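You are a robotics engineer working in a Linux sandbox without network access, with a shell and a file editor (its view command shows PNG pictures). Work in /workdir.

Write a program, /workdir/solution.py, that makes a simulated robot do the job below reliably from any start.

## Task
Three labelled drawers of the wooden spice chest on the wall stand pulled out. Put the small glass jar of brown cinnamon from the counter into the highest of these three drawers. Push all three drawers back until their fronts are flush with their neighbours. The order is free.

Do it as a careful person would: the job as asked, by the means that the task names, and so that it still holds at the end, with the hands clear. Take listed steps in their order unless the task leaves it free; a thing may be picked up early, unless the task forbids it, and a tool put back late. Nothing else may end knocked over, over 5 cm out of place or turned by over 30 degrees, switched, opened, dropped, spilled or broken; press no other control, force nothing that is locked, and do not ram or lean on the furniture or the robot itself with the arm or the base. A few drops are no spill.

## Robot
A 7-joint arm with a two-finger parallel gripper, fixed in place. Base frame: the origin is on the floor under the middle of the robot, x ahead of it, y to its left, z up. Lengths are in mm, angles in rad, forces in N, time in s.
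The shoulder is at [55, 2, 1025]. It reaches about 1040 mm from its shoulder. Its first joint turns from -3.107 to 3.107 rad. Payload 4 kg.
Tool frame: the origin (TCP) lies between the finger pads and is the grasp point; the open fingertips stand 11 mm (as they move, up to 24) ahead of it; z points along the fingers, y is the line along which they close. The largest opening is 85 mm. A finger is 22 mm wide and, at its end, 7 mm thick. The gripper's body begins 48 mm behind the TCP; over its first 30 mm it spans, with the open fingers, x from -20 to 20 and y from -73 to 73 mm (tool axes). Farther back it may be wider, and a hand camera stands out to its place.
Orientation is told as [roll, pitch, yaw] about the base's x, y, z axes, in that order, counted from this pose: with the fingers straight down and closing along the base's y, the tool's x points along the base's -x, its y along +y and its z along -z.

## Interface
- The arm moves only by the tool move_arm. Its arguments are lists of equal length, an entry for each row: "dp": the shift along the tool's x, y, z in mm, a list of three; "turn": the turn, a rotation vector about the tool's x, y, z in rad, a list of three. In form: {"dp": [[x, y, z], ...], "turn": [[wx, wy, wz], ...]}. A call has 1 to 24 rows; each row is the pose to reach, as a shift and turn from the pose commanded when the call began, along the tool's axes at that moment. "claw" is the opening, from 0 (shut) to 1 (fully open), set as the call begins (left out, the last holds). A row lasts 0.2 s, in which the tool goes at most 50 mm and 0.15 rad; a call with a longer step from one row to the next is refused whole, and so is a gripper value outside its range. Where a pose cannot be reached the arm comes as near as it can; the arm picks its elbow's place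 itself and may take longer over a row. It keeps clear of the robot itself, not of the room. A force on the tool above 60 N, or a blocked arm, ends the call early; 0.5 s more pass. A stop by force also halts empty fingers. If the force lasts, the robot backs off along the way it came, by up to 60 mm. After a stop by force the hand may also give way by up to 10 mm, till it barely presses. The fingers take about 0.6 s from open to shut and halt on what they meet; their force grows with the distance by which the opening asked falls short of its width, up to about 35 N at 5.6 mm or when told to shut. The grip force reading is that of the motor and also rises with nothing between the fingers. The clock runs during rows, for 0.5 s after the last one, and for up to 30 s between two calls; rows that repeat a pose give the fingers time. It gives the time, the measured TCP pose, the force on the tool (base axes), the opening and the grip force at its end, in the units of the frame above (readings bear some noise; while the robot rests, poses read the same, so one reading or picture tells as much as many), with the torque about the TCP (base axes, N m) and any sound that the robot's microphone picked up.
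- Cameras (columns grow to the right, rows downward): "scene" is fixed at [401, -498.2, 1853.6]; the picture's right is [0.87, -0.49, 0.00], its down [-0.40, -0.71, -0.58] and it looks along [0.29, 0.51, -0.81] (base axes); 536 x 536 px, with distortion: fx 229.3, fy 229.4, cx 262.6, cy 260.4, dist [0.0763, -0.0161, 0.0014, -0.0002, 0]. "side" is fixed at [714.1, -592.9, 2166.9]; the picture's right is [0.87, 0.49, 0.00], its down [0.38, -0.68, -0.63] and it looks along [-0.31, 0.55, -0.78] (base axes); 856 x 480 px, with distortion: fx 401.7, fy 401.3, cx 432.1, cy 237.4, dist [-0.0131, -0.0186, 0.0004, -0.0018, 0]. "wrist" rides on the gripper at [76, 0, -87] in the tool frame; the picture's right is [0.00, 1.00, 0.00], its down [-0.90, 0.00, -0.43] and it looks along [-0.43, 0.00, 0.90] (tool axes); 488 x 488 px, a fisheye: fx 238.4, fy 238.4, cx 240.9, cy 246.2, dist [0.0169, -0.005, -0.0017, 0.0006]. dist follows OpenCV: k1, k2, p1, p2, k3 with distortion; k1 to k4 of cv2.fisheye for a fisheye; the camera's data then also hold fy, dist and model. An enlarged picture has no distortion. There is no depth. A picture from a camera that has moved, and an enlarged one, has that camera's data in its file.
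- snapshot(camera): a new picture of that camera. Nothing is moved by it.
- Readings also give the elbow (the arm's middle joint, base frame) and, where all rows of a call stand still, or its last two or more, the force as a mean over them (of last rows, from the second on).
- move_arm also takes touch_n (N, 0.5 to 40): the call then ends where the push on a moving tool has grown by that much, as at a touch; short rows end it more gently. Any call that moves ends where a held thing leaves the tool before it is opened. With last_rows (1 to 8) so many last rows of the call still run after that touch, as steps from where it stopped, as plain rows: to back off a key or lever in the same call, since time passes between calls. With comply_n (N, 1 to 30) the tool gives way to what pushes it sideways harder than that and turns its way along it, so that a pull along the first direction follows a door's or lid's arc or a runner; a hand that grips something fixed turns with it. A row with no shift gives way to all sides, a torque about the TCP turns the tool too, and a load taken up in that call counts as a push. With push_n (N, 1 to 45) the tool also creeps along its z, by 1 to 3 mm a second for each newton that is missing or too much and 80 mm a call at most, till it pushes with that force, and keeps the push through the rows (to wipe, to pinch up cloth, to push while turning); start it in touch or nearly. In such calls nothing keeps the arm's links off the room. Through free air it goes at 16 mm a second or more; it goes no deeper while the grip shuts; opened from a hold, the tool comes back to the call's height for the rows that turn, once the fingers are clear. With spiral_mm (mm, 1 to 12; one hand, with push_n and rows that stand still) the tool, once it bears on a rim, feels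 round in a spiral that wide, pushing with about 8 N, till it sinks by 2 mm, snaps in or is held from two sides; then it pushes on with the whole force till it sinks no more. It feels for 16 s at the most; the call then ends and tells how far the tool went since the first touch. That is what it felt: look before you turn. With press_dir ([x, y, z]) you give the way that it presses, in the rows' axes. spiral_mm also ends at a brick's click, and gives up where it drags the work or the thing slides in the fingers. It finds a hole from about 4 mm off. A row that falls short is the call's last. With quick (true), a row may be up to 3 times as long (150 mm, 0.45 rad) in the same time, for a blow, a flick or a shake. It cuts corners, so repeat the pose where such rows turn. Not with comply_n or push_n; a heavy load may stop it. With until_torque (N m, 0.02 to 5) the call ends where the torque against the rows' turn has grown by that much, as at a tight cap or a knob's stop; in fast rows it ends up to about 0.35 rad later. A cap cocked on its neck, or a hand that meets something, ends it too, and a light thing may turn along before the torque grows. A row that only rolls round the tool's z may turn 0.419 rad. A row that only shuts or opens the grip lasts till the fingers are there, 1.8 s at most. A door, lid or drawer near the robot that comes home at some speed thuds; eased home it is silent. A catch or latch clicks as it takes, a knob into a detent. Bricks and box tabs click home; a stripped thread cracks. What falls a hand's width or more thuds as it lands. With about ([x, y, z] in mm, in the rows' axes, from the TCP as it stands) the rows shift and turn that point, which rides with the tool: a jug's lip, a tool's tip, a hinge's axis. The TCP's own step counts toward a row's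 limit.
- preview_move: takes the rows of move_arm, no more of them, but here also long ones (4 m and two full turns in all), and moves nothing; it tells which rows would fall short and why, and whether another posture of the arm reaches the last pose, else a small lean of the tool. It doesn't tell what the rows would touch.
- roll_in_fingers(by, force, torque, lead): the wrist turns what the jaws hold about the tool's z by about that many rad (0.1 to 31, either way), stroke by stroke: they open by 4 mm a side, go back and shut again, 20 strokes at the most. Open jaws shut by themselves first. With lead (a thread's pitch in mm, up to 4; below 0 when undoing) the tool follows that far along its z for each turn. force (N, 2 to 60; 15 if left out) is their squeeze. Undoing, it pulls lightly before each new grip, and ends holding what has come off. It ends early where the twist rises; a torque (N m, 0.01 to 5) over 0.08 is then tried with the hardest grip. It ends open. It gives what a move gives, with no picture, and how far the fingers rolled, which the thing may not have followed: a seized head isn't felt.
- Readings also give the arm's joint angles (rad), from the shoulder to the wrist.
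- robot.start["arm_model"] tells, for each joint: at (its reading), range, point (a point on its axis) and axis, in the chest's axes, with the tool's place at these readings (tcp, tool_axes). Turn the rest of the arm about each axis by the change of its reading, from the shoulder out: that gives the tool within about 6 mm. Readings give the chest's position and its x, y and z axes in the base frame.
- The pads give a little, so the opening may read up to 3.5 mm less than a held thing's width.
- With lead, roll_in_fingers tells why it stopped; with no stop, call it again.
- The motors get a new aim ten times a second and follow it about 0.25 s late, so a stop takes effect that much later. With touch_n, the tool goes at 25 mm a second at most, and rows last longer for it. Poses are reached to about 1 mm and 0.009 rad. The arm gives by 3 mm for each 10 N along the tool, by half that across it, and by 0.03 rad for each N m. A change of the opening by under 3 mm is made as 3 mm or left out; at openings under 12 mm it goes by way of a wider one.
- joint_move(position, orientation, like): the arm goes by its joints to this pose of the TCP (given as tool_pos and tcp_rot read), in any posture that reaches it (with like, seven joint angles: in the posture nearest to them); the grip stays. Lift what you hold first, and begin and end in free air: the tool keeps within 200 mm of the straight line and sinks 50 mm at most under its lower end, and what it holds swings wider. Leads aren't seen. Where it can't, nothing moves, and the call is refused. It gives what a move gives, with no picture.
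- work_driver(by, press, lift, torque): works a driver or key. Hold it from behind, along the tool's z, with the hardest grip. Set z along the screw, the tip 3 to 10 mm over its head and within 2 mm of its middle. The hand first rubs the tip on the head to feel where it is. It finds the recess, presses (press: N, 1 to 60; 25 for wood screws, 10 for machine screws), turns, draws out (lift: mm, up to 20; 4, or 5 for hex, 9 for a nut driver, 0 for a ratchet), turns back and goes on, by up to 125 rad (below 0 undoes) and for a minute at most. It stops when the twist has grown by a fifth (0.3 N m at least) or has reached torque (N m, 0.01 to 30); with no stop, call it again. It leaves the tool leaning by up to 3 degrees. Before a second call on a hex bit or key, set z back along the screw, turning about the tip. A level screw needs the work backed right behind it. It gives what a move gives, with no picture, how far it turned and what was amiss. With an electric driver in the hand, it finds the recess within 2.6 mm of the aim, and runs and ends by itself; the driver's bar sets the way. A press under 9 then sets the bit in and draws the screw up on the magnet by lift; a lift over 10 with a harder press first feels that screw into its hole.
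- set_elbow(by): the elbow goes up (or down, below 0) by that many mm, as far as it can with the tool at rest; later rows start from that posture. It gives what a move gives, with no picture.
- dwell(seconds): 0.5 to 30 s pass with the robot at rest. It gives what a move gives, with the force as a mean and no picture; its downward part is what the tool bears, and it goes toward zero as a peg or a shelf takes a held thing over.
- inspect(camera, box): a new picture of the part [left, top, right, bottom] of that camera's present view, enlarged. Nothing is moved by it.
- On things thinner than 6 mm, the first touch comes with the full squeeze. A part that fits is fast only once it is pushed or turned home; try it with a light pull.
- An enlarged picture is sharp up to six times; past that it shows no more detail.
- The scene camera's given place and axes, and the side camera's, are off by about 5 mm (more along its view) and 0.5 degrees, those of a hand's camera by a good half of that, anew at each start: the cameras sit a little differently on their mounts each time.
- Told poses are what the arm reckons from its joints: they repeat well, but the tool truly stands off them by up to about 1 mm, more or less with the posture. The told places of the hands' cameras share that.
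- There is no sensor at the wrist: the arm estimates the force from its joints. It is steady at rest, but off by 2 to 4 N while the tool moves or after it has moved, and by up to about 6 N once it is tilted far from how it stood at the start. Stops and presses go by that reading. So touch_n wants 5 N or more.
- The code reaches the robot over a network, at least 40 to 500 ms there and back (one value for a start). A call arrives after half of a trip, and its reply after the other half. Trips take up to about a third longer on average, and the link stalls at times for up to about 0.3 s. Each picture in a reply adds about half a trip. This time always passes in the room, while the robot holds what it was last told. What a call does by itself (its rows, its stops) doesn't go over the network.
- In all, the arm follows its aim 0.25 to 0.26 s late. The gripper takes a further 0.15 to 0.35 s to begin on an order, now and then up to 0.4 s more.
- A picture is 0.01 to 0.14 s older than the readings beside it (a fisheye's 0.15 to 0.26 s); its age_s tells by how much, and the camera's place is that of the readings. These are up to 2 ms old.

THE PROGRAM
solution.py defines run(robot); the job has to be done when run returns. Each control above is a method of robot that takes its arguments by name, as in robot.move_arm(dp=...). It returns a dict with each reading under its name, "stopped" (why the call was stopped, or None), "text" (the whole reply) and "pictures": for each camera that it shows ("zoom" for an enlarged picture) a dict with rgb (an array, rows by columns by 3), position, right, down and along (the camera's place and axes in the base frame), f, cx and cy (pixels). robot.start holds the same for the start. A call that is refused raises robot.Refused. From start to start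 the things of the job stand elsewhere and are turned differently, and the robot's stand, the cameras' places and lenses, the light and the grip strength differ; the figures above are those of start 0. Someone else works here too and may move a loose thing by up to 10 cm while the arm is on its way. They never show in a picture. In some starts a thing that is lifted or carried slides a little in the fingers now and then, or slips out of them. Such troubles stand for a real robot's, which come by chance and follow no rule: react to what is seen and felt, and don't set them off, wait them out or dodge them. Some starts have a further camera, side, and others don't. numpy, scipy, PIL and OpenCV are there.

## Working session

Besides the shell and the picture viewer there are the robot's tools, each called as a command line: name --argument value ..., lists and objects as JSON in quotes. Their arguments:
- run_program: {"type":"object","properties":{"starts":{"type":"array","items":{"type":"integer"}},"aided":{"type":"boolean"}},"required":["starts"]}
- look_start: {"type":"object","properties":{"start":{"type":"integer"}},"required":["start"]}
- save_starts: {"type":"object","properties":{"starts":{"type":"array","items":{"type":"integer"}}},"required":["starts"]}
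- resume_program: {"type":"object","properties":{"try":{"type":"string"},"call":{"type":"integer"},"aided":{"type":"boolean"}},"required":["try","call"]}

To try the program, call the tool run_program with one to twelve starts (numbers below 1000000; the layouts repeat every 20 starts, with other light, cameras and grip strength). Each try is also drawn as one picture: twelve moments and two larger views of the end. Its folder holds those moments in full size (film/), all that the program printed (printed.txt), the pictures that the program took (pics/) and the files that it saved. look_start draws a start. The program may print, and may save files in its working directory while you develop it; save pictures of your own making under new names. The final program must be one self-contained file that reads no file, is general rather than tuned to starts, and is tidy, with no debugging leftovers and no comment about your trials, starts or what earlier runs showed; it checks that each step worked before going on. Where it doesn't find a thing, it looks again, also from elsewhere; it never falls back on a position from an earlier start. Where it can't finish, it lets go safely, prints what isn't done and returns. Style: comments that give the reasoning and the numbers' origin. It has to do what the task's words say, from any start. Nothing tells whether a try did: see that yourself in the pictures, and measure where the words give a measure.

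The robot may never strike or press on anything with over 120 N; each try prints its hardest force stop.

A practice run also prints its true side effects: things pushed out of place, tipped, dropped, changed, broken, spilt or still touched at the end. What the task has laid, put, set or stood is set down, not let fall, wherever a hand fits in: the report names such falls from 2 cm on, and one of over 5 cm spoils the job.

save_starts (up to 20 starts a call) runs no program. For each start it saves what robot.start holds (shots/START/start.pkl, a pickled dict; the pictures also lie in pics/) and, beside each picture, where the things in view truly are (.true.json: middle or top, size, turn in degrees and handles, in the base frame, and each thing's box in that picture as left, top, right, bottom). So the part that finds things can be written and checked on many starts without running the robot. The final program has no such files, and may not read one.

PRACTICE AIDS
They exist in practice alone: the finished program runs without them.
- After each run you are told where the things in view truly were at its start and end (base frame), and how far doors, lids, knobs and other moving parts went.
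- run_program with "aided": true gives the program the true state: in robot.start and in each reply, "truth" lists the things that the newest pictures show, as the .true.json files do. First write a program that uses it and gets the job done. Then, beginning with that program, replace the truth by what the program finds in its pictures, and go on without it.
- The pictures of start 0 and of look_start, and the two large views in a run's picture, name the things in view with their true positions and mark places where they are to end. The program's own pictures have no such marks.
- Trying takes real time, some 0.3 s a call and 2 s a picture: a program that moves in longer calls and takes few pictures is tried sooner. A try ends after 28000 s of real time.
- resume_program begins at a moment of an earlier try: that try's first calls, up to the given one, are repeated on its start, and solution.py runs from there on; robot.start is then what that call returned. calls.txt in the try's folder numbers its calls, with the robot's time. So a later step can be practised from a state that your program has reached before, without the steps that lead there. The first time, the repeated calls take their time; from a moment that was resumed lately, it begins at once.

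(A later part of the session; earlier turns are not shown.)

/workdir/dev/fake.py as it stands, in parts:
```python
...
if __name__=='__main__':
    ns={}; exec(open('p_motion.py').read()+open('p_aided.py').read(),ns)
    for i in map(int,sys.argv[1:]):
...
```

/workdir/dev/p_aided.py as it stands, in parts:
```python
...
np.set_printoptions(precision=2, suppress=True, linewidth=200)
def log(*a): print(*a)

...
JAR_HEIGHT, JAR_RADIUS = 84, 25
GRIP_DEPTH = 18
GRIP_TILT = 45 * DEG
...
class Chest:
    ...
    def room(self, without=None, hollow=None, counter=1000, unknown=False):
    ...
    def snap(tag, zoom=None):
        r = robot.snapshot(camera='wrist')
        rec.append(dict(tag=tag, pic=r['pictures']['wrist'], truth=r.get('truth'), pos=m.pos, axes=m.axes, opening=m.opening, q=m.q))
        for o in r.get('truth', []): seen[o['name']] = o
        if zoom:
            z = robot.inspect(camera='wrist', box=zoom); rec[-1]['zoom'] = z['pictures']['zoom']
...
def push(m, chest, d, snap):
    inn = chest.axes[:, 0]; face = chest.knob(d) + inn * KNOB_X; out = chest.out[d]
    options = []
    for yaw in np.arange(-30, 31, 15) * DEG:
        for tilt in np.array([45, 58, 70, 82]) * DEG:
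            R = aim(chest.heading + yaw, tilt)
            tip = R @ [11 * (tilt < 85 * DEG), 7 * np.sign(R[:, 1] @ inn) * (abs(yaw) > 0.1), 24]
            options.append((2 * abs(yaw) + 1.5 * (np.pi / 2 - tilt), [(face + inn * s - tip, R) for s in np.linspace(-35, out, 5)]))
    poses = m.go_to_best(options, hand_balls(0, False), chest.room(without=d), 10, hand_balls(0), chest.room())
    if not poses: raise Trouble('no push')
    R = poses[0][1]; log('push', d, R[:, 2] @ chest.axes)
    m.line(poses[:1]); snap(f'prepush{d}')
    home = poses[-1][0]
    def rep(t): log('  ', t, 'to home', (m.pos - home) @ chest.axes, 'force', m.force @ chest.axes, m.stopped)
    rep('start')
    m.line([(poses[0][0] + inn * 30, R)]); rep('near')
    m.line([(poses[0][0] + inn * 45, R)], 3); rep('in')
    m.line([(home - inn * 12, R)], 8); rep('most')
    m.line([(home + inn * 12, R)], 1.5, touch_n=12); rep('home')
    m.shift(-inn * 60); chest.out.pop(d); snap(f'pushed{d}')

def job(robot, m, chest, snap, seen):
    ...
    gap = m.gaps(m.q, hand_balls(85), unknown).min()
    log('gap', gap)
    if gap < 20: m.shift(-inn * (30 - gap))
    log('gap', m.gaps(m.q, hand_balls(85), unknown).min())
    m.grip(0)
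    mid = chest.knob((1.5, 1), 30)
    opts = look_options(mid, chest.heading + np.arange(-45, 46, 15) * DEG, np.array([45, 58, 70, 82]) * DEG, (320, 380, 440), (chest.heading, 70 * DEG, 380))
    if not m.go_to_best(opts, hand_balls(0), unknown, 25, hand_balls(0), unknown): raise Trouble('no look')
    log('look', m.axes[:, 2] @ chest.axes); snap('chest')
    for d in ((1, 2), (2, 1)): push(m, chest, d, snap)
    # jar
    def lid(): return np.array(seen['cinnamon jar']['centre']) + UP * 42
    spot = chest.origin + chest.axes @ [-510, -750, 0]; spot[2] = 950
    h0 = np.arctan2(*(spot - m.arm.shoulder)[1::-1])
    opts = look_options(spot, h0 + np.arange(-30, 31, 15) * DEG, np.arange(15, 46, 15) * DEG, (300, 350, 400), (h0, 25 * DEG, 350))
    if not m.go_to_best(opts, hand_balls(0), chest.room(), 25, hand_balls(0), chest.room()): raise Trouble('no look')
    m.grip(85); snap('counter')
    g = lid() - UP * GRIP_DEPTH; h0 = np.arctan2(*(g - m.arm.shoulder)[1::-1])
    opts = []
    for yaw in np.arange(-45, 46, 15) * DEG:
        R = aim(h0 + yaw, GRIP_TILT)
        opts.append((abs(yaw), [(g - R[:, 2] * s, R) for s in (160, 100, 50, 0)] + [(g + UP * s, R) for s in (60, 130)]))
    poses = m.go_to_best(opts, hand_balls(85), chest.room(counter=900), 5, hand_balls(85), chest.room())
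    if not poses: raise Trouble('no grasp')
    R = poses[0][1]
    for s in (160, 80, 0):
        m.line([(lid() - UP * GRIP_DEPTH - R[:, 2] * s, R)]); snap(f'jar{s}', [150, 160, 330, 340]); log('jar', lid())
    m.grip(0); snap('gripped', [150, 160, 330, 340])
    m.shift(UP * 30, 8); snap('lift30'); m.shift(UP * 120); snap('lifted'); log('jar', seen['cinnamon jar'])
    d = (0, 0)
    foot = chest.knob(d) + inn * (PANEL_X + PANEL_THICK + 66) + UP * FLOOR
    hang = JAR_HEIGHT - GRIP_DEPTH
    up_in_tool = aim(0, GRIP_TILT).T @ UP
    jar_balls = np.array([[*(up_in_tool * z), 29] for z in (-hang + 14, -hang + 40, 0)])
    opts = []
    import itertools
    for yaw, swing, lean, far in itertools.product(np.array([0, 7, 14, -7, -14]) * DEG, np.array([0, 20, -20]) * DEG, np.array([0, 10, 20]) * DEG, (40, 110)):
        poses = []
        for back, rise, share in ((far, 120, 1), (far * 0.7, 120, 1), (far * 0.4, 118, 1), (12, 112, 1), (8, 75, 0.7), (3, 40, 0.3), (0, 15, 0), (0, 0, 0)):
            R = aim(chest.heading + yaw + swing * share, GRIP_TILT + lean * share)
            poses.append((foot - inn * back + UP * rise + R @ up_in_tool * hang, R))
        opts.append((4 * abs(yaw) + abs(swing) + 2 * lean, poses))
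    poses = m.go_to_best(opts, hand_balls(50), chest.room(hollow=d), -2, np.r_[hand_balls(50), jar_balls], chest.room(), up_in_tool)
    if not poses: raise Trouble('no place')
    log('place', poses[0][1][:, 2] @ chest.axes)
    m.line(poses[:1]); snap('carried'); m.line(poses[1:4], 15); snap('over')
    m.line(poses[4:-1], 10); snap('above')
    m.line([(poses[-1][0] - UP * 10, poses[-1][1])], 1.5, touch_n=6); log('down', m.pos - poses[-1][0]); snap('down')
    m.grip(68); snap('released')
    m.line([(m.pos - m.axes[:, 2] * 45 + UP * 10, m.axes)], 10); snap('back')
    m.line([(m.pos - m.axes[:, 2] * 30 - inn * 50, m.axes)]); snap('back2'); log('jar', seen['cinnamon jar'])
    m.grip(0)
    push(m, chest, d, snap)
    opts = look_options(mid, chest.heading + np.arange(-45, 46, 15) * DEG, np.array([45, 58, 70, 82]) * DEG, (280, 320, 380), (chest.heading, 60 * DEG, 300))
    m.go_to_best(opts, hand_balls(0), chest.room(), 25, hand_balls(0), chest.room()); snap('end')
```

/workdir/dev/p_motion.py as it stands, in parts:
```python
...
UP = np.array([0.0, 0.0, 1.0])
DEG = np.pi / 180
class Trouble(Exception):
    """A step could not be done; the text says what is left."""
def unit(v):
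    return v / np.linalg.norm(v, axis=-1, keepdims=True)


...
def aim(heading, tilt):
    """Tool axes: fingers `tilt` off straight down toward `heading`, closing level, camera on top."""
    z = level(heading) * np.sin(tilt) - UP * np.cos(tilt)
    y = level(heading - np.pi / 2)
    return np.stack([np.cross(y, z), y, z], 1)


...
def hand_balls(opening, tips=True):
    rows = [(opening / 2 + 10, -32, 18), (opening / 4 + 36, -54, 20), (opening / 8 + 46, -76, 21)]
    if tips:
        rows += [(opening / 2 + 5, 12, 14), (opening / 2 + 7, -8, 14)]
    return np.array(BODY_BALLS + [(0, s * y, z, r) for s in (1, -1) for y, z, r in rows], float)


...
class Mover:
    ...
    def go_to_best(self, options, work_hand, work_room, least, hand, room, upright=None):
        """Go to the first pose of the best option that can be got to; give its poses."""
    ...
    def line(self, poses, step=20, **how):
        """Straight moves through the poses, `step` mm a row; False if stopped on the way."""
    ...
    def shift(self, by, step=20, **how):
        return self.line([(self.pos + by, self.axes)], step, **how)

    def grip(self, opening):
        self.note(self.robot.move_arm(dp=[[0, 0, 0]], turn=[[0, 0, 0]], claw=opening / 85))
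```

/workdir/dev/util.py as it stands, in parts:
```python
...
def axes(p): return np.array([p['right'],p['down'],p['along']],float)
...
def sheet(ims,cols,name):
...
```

```bash
cd /workdir; for s in 0 11; do sed -n '/^place/,/^ranked/p' runs/007_start$s/printed.txt | cut -c1-250; done; grep -c refused runs/007*/printed.txt; cd dev; python3 -c "
from util import *
ims=[]
for s in (0,11):
    r=pickle.load(open(f'../runs/007_start{s}/rec.pkl','rb'))['rec']
    g={x['tag']:x for x in r}
    ims+=[g[t]['pic']['rgb'] for t in ('carried','down','back','back2')]
    for x in r:
        for o in x['truth']:
            if o['name']=='cinnamon jar' and x['tag'] in ('gripped','lift30','lifted','carried','over','above','down','released','back'): print(s,x['tag'],(x['axes'].T@(o['centre']-x['pos'])).round(1),o['tilt'],x['opening'],o['foot_top_z'])
sheet(ims,4,'a.png')
"
```

```text
place [ 0.82 -0.   -0.57]
state 74.9 [ 379.2  412.4 1447.8] [-0.04  0.21 -1.49  0.91  0.69  1.32 -0.43] [ 2.4  0.8 -1.2] 47.3 None {}
state 77.5 [ 448.   482.4 1439.9] [ 0.52  0.43 -1.19  0.62  0.96  1.41 -0.4 ] [ 1.7 -1.6 -0.4] 47.3 None {}
state 80.4 [ 463.8  499.2 1344.2] [ 0.49  0.52 -1.2   0.72  0.94  1.43 -0.44] [ 0.7 -0.1 -0.7] 47.3 None {}
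state 83.1 [ 463.7  498.6 1334.5] [ 0.45  0.51 -1.21  0.79  0.93  1.38 -0.46] [ 2.2 -1.5  1.9] 47.3 stopped in row 10: the force on the tool changed by as much as was asked; the commanded pose now lies on the row's line, as far along as the tool got 
down [-0.3 -0.4  5.5]
state 84.4 [ 463.7  498.7 1334.5] [ 0.46  0.52 -1.2   0.77  0.93  1.4  -0.46] [ 2.2 -1.5  0.2] 68.9 None {'mean force': [2.07, -1.4, 0.77]}
state 86.4 [ 440.9  476.1 1376.7] [ 0.51  0.47 -1.19  0.66  0.91  1.51 -0.4 ] [3.8 1.2 0.4] 68.9 None {}
state 87.9 [ 390.2  425.7 1397. ] [ 0.29  0.32 -1.32  0.81  0.78  1.52 -0.44] [ 3.1  1.1 -1.1] 68.9 None {}
jar {'name': 'cinnamon jar', 'centre': [466.0, 500.0, 1305.0], 'size': [50.0, 48.0, 84.0], 'yaw': -171.0, 'tilt': 0, 'foot_top_z': [1263.0, 1347.0]}
state 89.6 [ 390.6  426.7 1397.1] [ 0.29  0.33 -1.31  0.8   0.79  1.52 -0.44] [ 2.3 -0.3 -0.8] 0.0 None {'mean force': [2.48, -0.21, -0.83]}
ranked 248 (np.float64(-6.499577330783946), np.float64(38.385009765625), np.float64(0.60128549088761))
place [ 0.91  0.   -0.42]
state 77.7 [ 667.9  176.6 1445.1] [ 1.25  0.56  1.87  0.92 -0.88  1.14  0.14] [ 0.8 -1.8 -1.2] 41.6 None {}
state 79.3 [ 696.   175.  1436.6] [ 1.13  0.58  1.78  0.87 -0.91  1.13  0.13] [ 1.1 -1.8 -1.8] 41.6 None {}
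state 82.9 [ 724.   174.2 1362.8] [ 0.64  0.66  1.48  0.37 -1.01  1.56 -0.06] [-3.8  1.1 21.9] 41.6 None {}
state 85.6 [ 727.2  174.5 1352. ] [ 0.67  0.66  1.48  0.43 -0.98  1.53 -0.04] [ 0.6 -1.4 -1.6] 41.6 stopped in row 9: the force on the tool changed by as much as was asked; the commanded pose now lies on the row's line, as far along as the tool got {
down [-3.8 -0.5 23. ]
state 87.2 [ 726.5  174.2 1352.5] [ 0.67  0.66  1.48  0.42 -0.98  1.53 -0.04] [ 0.5 -1.5 -0.4] 68.0 None {'mean force': [0.52, -1.42, -0.87]}
state 89.3 [ 694.2  173.4 1393.9] [ 0.52  0.62  1.41  0.15 -1.02  1.69 -0.17] [ 0.4 -1.  -0.3] 68.0 None {}
state 91.2 [ 622.9  173.6 1414.8] [ 0.92  0.5   1.61  0.52 -0.84  1.64 -0.02] [ 0.7 -0.9 -0.1] 68.0 None {}
jar {'name': 'cinnamon jar', 'centre': [722.0, 175.0, 1305.0], 'size': [50.0, 48.0, 84.0], 'yaw': -107.0, 'tilt': 0, 'foot_top_z': [1263.0, 1347.0]}
state 93.0 [ 622.9  173.7 1414.7] [ 0.92  0.51  1.61  0.51 -0.85  1.65 -0.02] [ 0.9 -0.8 -0.2] 0.0 None {'mean force': [0.89, -0.84, -0.19]}
ranked 609 (np.float64(-6.272166079313067), np.float64(35.31980514526367), np.float64(0.5937544545078364))
runs/007_start0/printed.txt:0
runs/007_start1/printed.txt:0
runs/007_start11/printed.txt:0
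0 gripped [-17.2   0.6  17.1] 0 47.6 [867.0, 951.0]
0 lift30 [-17.1   0.6  17.5] 0 47.6 [897.0, 981.0]
0 lifted [-17.3   0.8  16.8] 0 47.6 [1017.0, 1101.0]
0 carried [-19.9   0.2  20.1] 14 47.3 [1371.0, 1469.0]
0 over [-19.7   0.2  20.4] 13 47.3 [1363.0, 1461.0]
0 above [-19.4  -0.2  20.4] 3 47.3 [1272.0, 1360.0]
0 down [-19.2  -0.1  19.7] 4 47.3 [1262.0, 1351.0]
0 released [-19.    0.6  22.7] 0 68.9 [1263.0, 1347.0]
0 back [-26.1   0.5  75.2] 0 68.9 [1263.0, 1347.0]
11 gripped [-16.8   0.4  17.3] 0 49.7 [867.0, 951.0]
11 lift30 [-38.8   0.   38. ] 0 43.2 [867.0, 951.0]
11 lifted [-38.5   0.3  38.3] 1 42.8 [986.0, 1071.0]
11 carried [-47.1  -1.5  36.4] 14 41.6 [1339.0, 1436.0]
11 over [-46.6  -0.7  36.3] 14 41.6 [1331.0, 1427.0]
11 above [-44.   -0.4  37.6] 0 41.6 [1263.0, 1347.0]
11 down [-37.5  -0.2  28.8] 0 41.6 [1263.0, 1347.0]
11 released [-37.4  -0.5  29.7] 0 68.0 [1263.0, 1347.0]
11 back [-44.9  -0.9  81.6] 0 68.0 [1263.0, 1347.0]
```

View /workdir/dev/a.png

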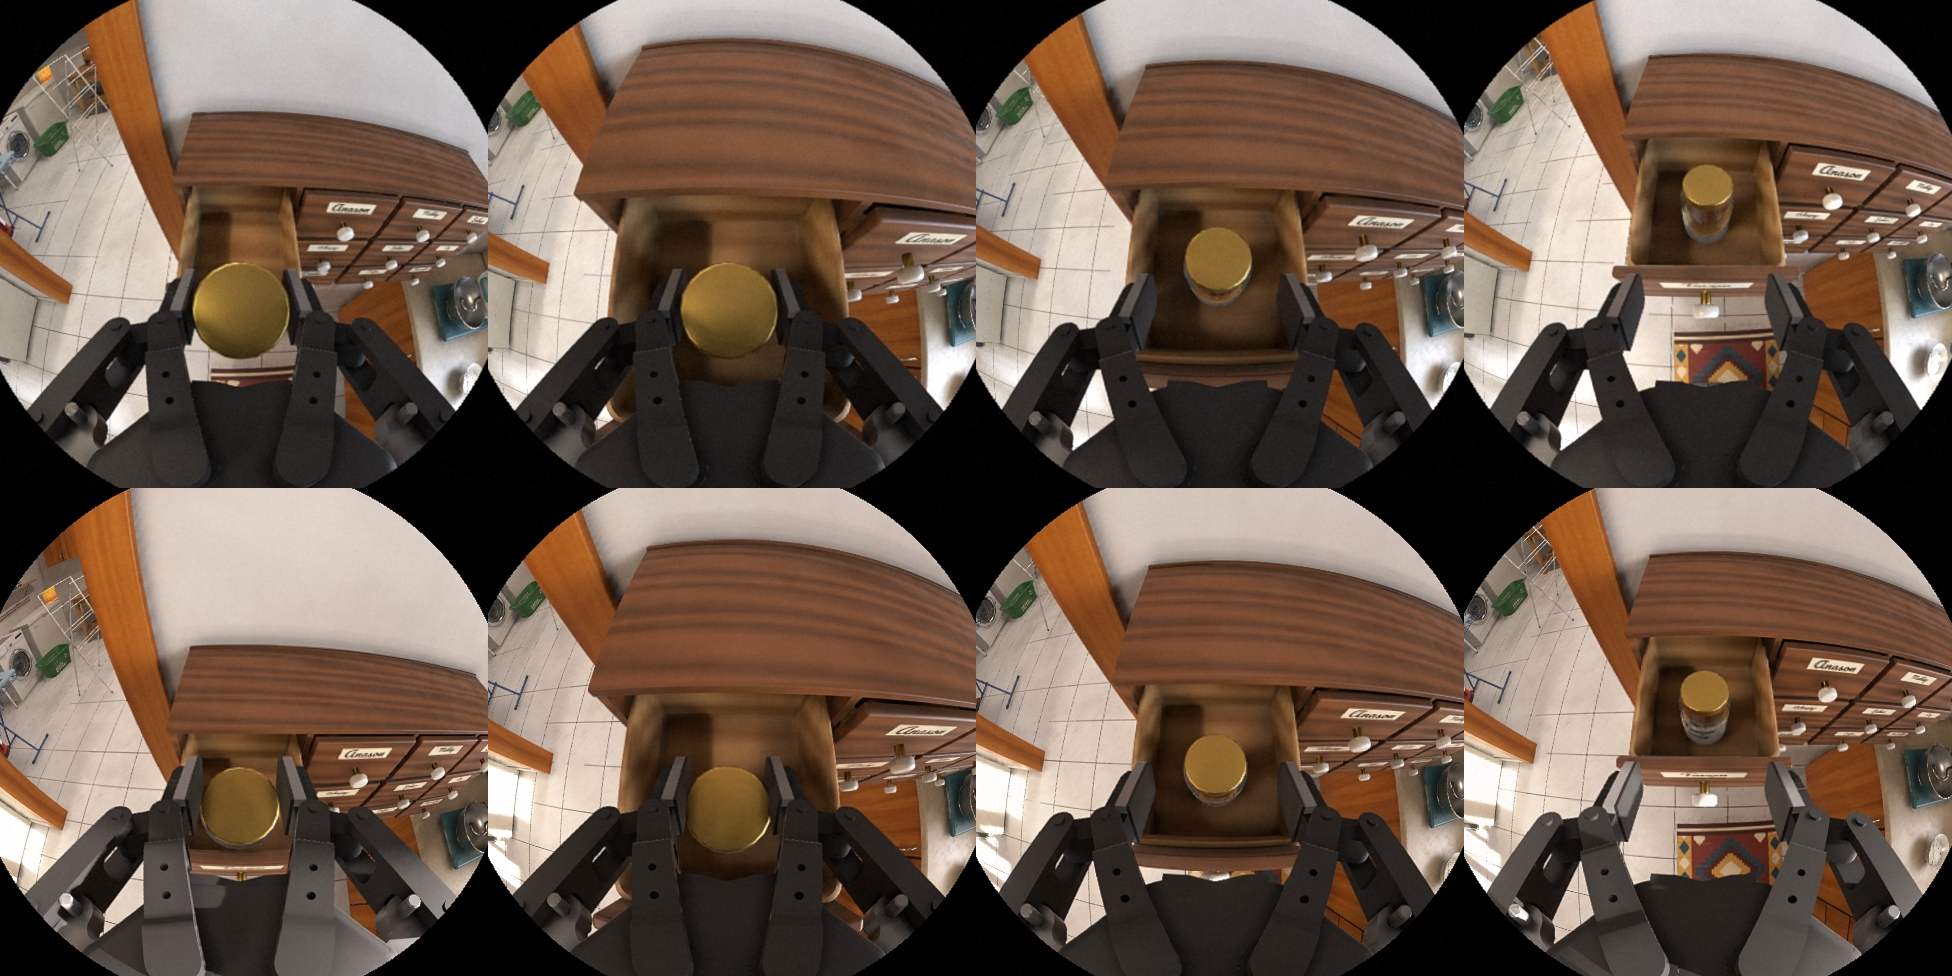

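```bash
cd /workdir/dev; python3 - <<'EOF'
s=open('p_aided.py').read()
s=s.replace("def log(*a): print(*a)","def log(*a): print(*a, file=open('log.txt', 'a'))")
s=s.replace("""    log('look', m.axes[:, 2] @ chest.axes); snap('chest')
""","""    log('look', m.axes[:, 2] @ chest.axes); snap('chest')
""")
a=s.index("    g = lid() - UP * GRIP_DEPTH; h0"); b=s.index("    d = (0, 0)\n    foot")
s=s[:a]+'''    for attempt in range(4):
        g = lid() - UP * GRIP_DEPTH; h0 = np.arctan2(*(g - m.arm.shoulder)[1::-1])
        opts = []
        for yaw in np.arange(-45, 46, 15) * DEG:
            R = aim(h0 + yaw, GRIP_TILT); way = aim(h0 + yaw, 20 * DEG)[:, 2]
            opts.append((abs(yaw), [(g - way * s, R) for s in (160, 100, 50, 0)] + [(g + UP * s, R) for s in (60, 130)]))
        poses = m.go_to_best(opts, hand_balls(85), chest.room(counter=900), 5, hand_balls(85), chest.room())
        if not poses: raise Trouble('no grasp')
        R = poses[0][1]; way = unit(poses[3][0] - poses[0][0]); snap('jar160')
        for s in (60, 0):
            m.line([(lid() - UP * GRIP_DEPTH - way * s, R)]); snap(f'jar{s}'); log('jar', lid())
        m.grip(0); snap('gripped'); w = m.opening; g = m.pos; rel = lid() - m.pos
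        m.shift(UP * 15, 5); snap('lift15'); log('LIFT', m.opening - w, lid() - m.pos - rel)
        if np.linalg.norm(lid() - m.pos - rel) < 5:
            m.shift(UP * 115); snap('lifted'); log('LIFT', m.opening - w, lid() - m.pos - rel)
            if np.linalg.norm(lid() - m.pos - rel) < 6: break
        m.line([(m.pos - UP * (lid()[2] - 951 + 3), R)], 3, touch_n=6); m.grip(85); m.line([(m.pos - way * 160, R)]); snap('again')
'''+s[b:]
s=s.replace("hang = JAR_HEIGHT - GRIP_DEPTH\n","hang = JAR_HEIGHT - (lid() - m.pos)[2]\n")
s=s.replace("m.line(poses[4:-1], 10); snap('above')\n    m.line([(poses[-1][0] - UP * 10, poses[-1][1])], 1.5, touch_n=6)","m.line(poses[4:-1] + [(poses[-1][0] - UP * 10, poses[-1][1])], 5, touch_n=7)")
s=s.replace("m.line(poses[1:4], 15); snap('over')","m.line(poses[1:4], 15)")
s=s.replace("m.grip(68); snap('released')","m.grip(68)").replace("10); snap('back')","10)")
s=s.replace("""    m.line([(poses[0][0] + inn * 30, R)]); rep('near')
    m.line([(poses[0][0] + inn * 45, R)], 3); rep('in')
""","")
s=s.replace("rep('most')\n","rep('most')\n").replace("m.line(poses[:1]); snap(f'prepush{d}')","snap(f'prepush{d}')")
open('p_aided.py','w').write(s)
EOF
cat p_motion.py p_aided.py > ../solution.py
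```

```text
(no output)
```

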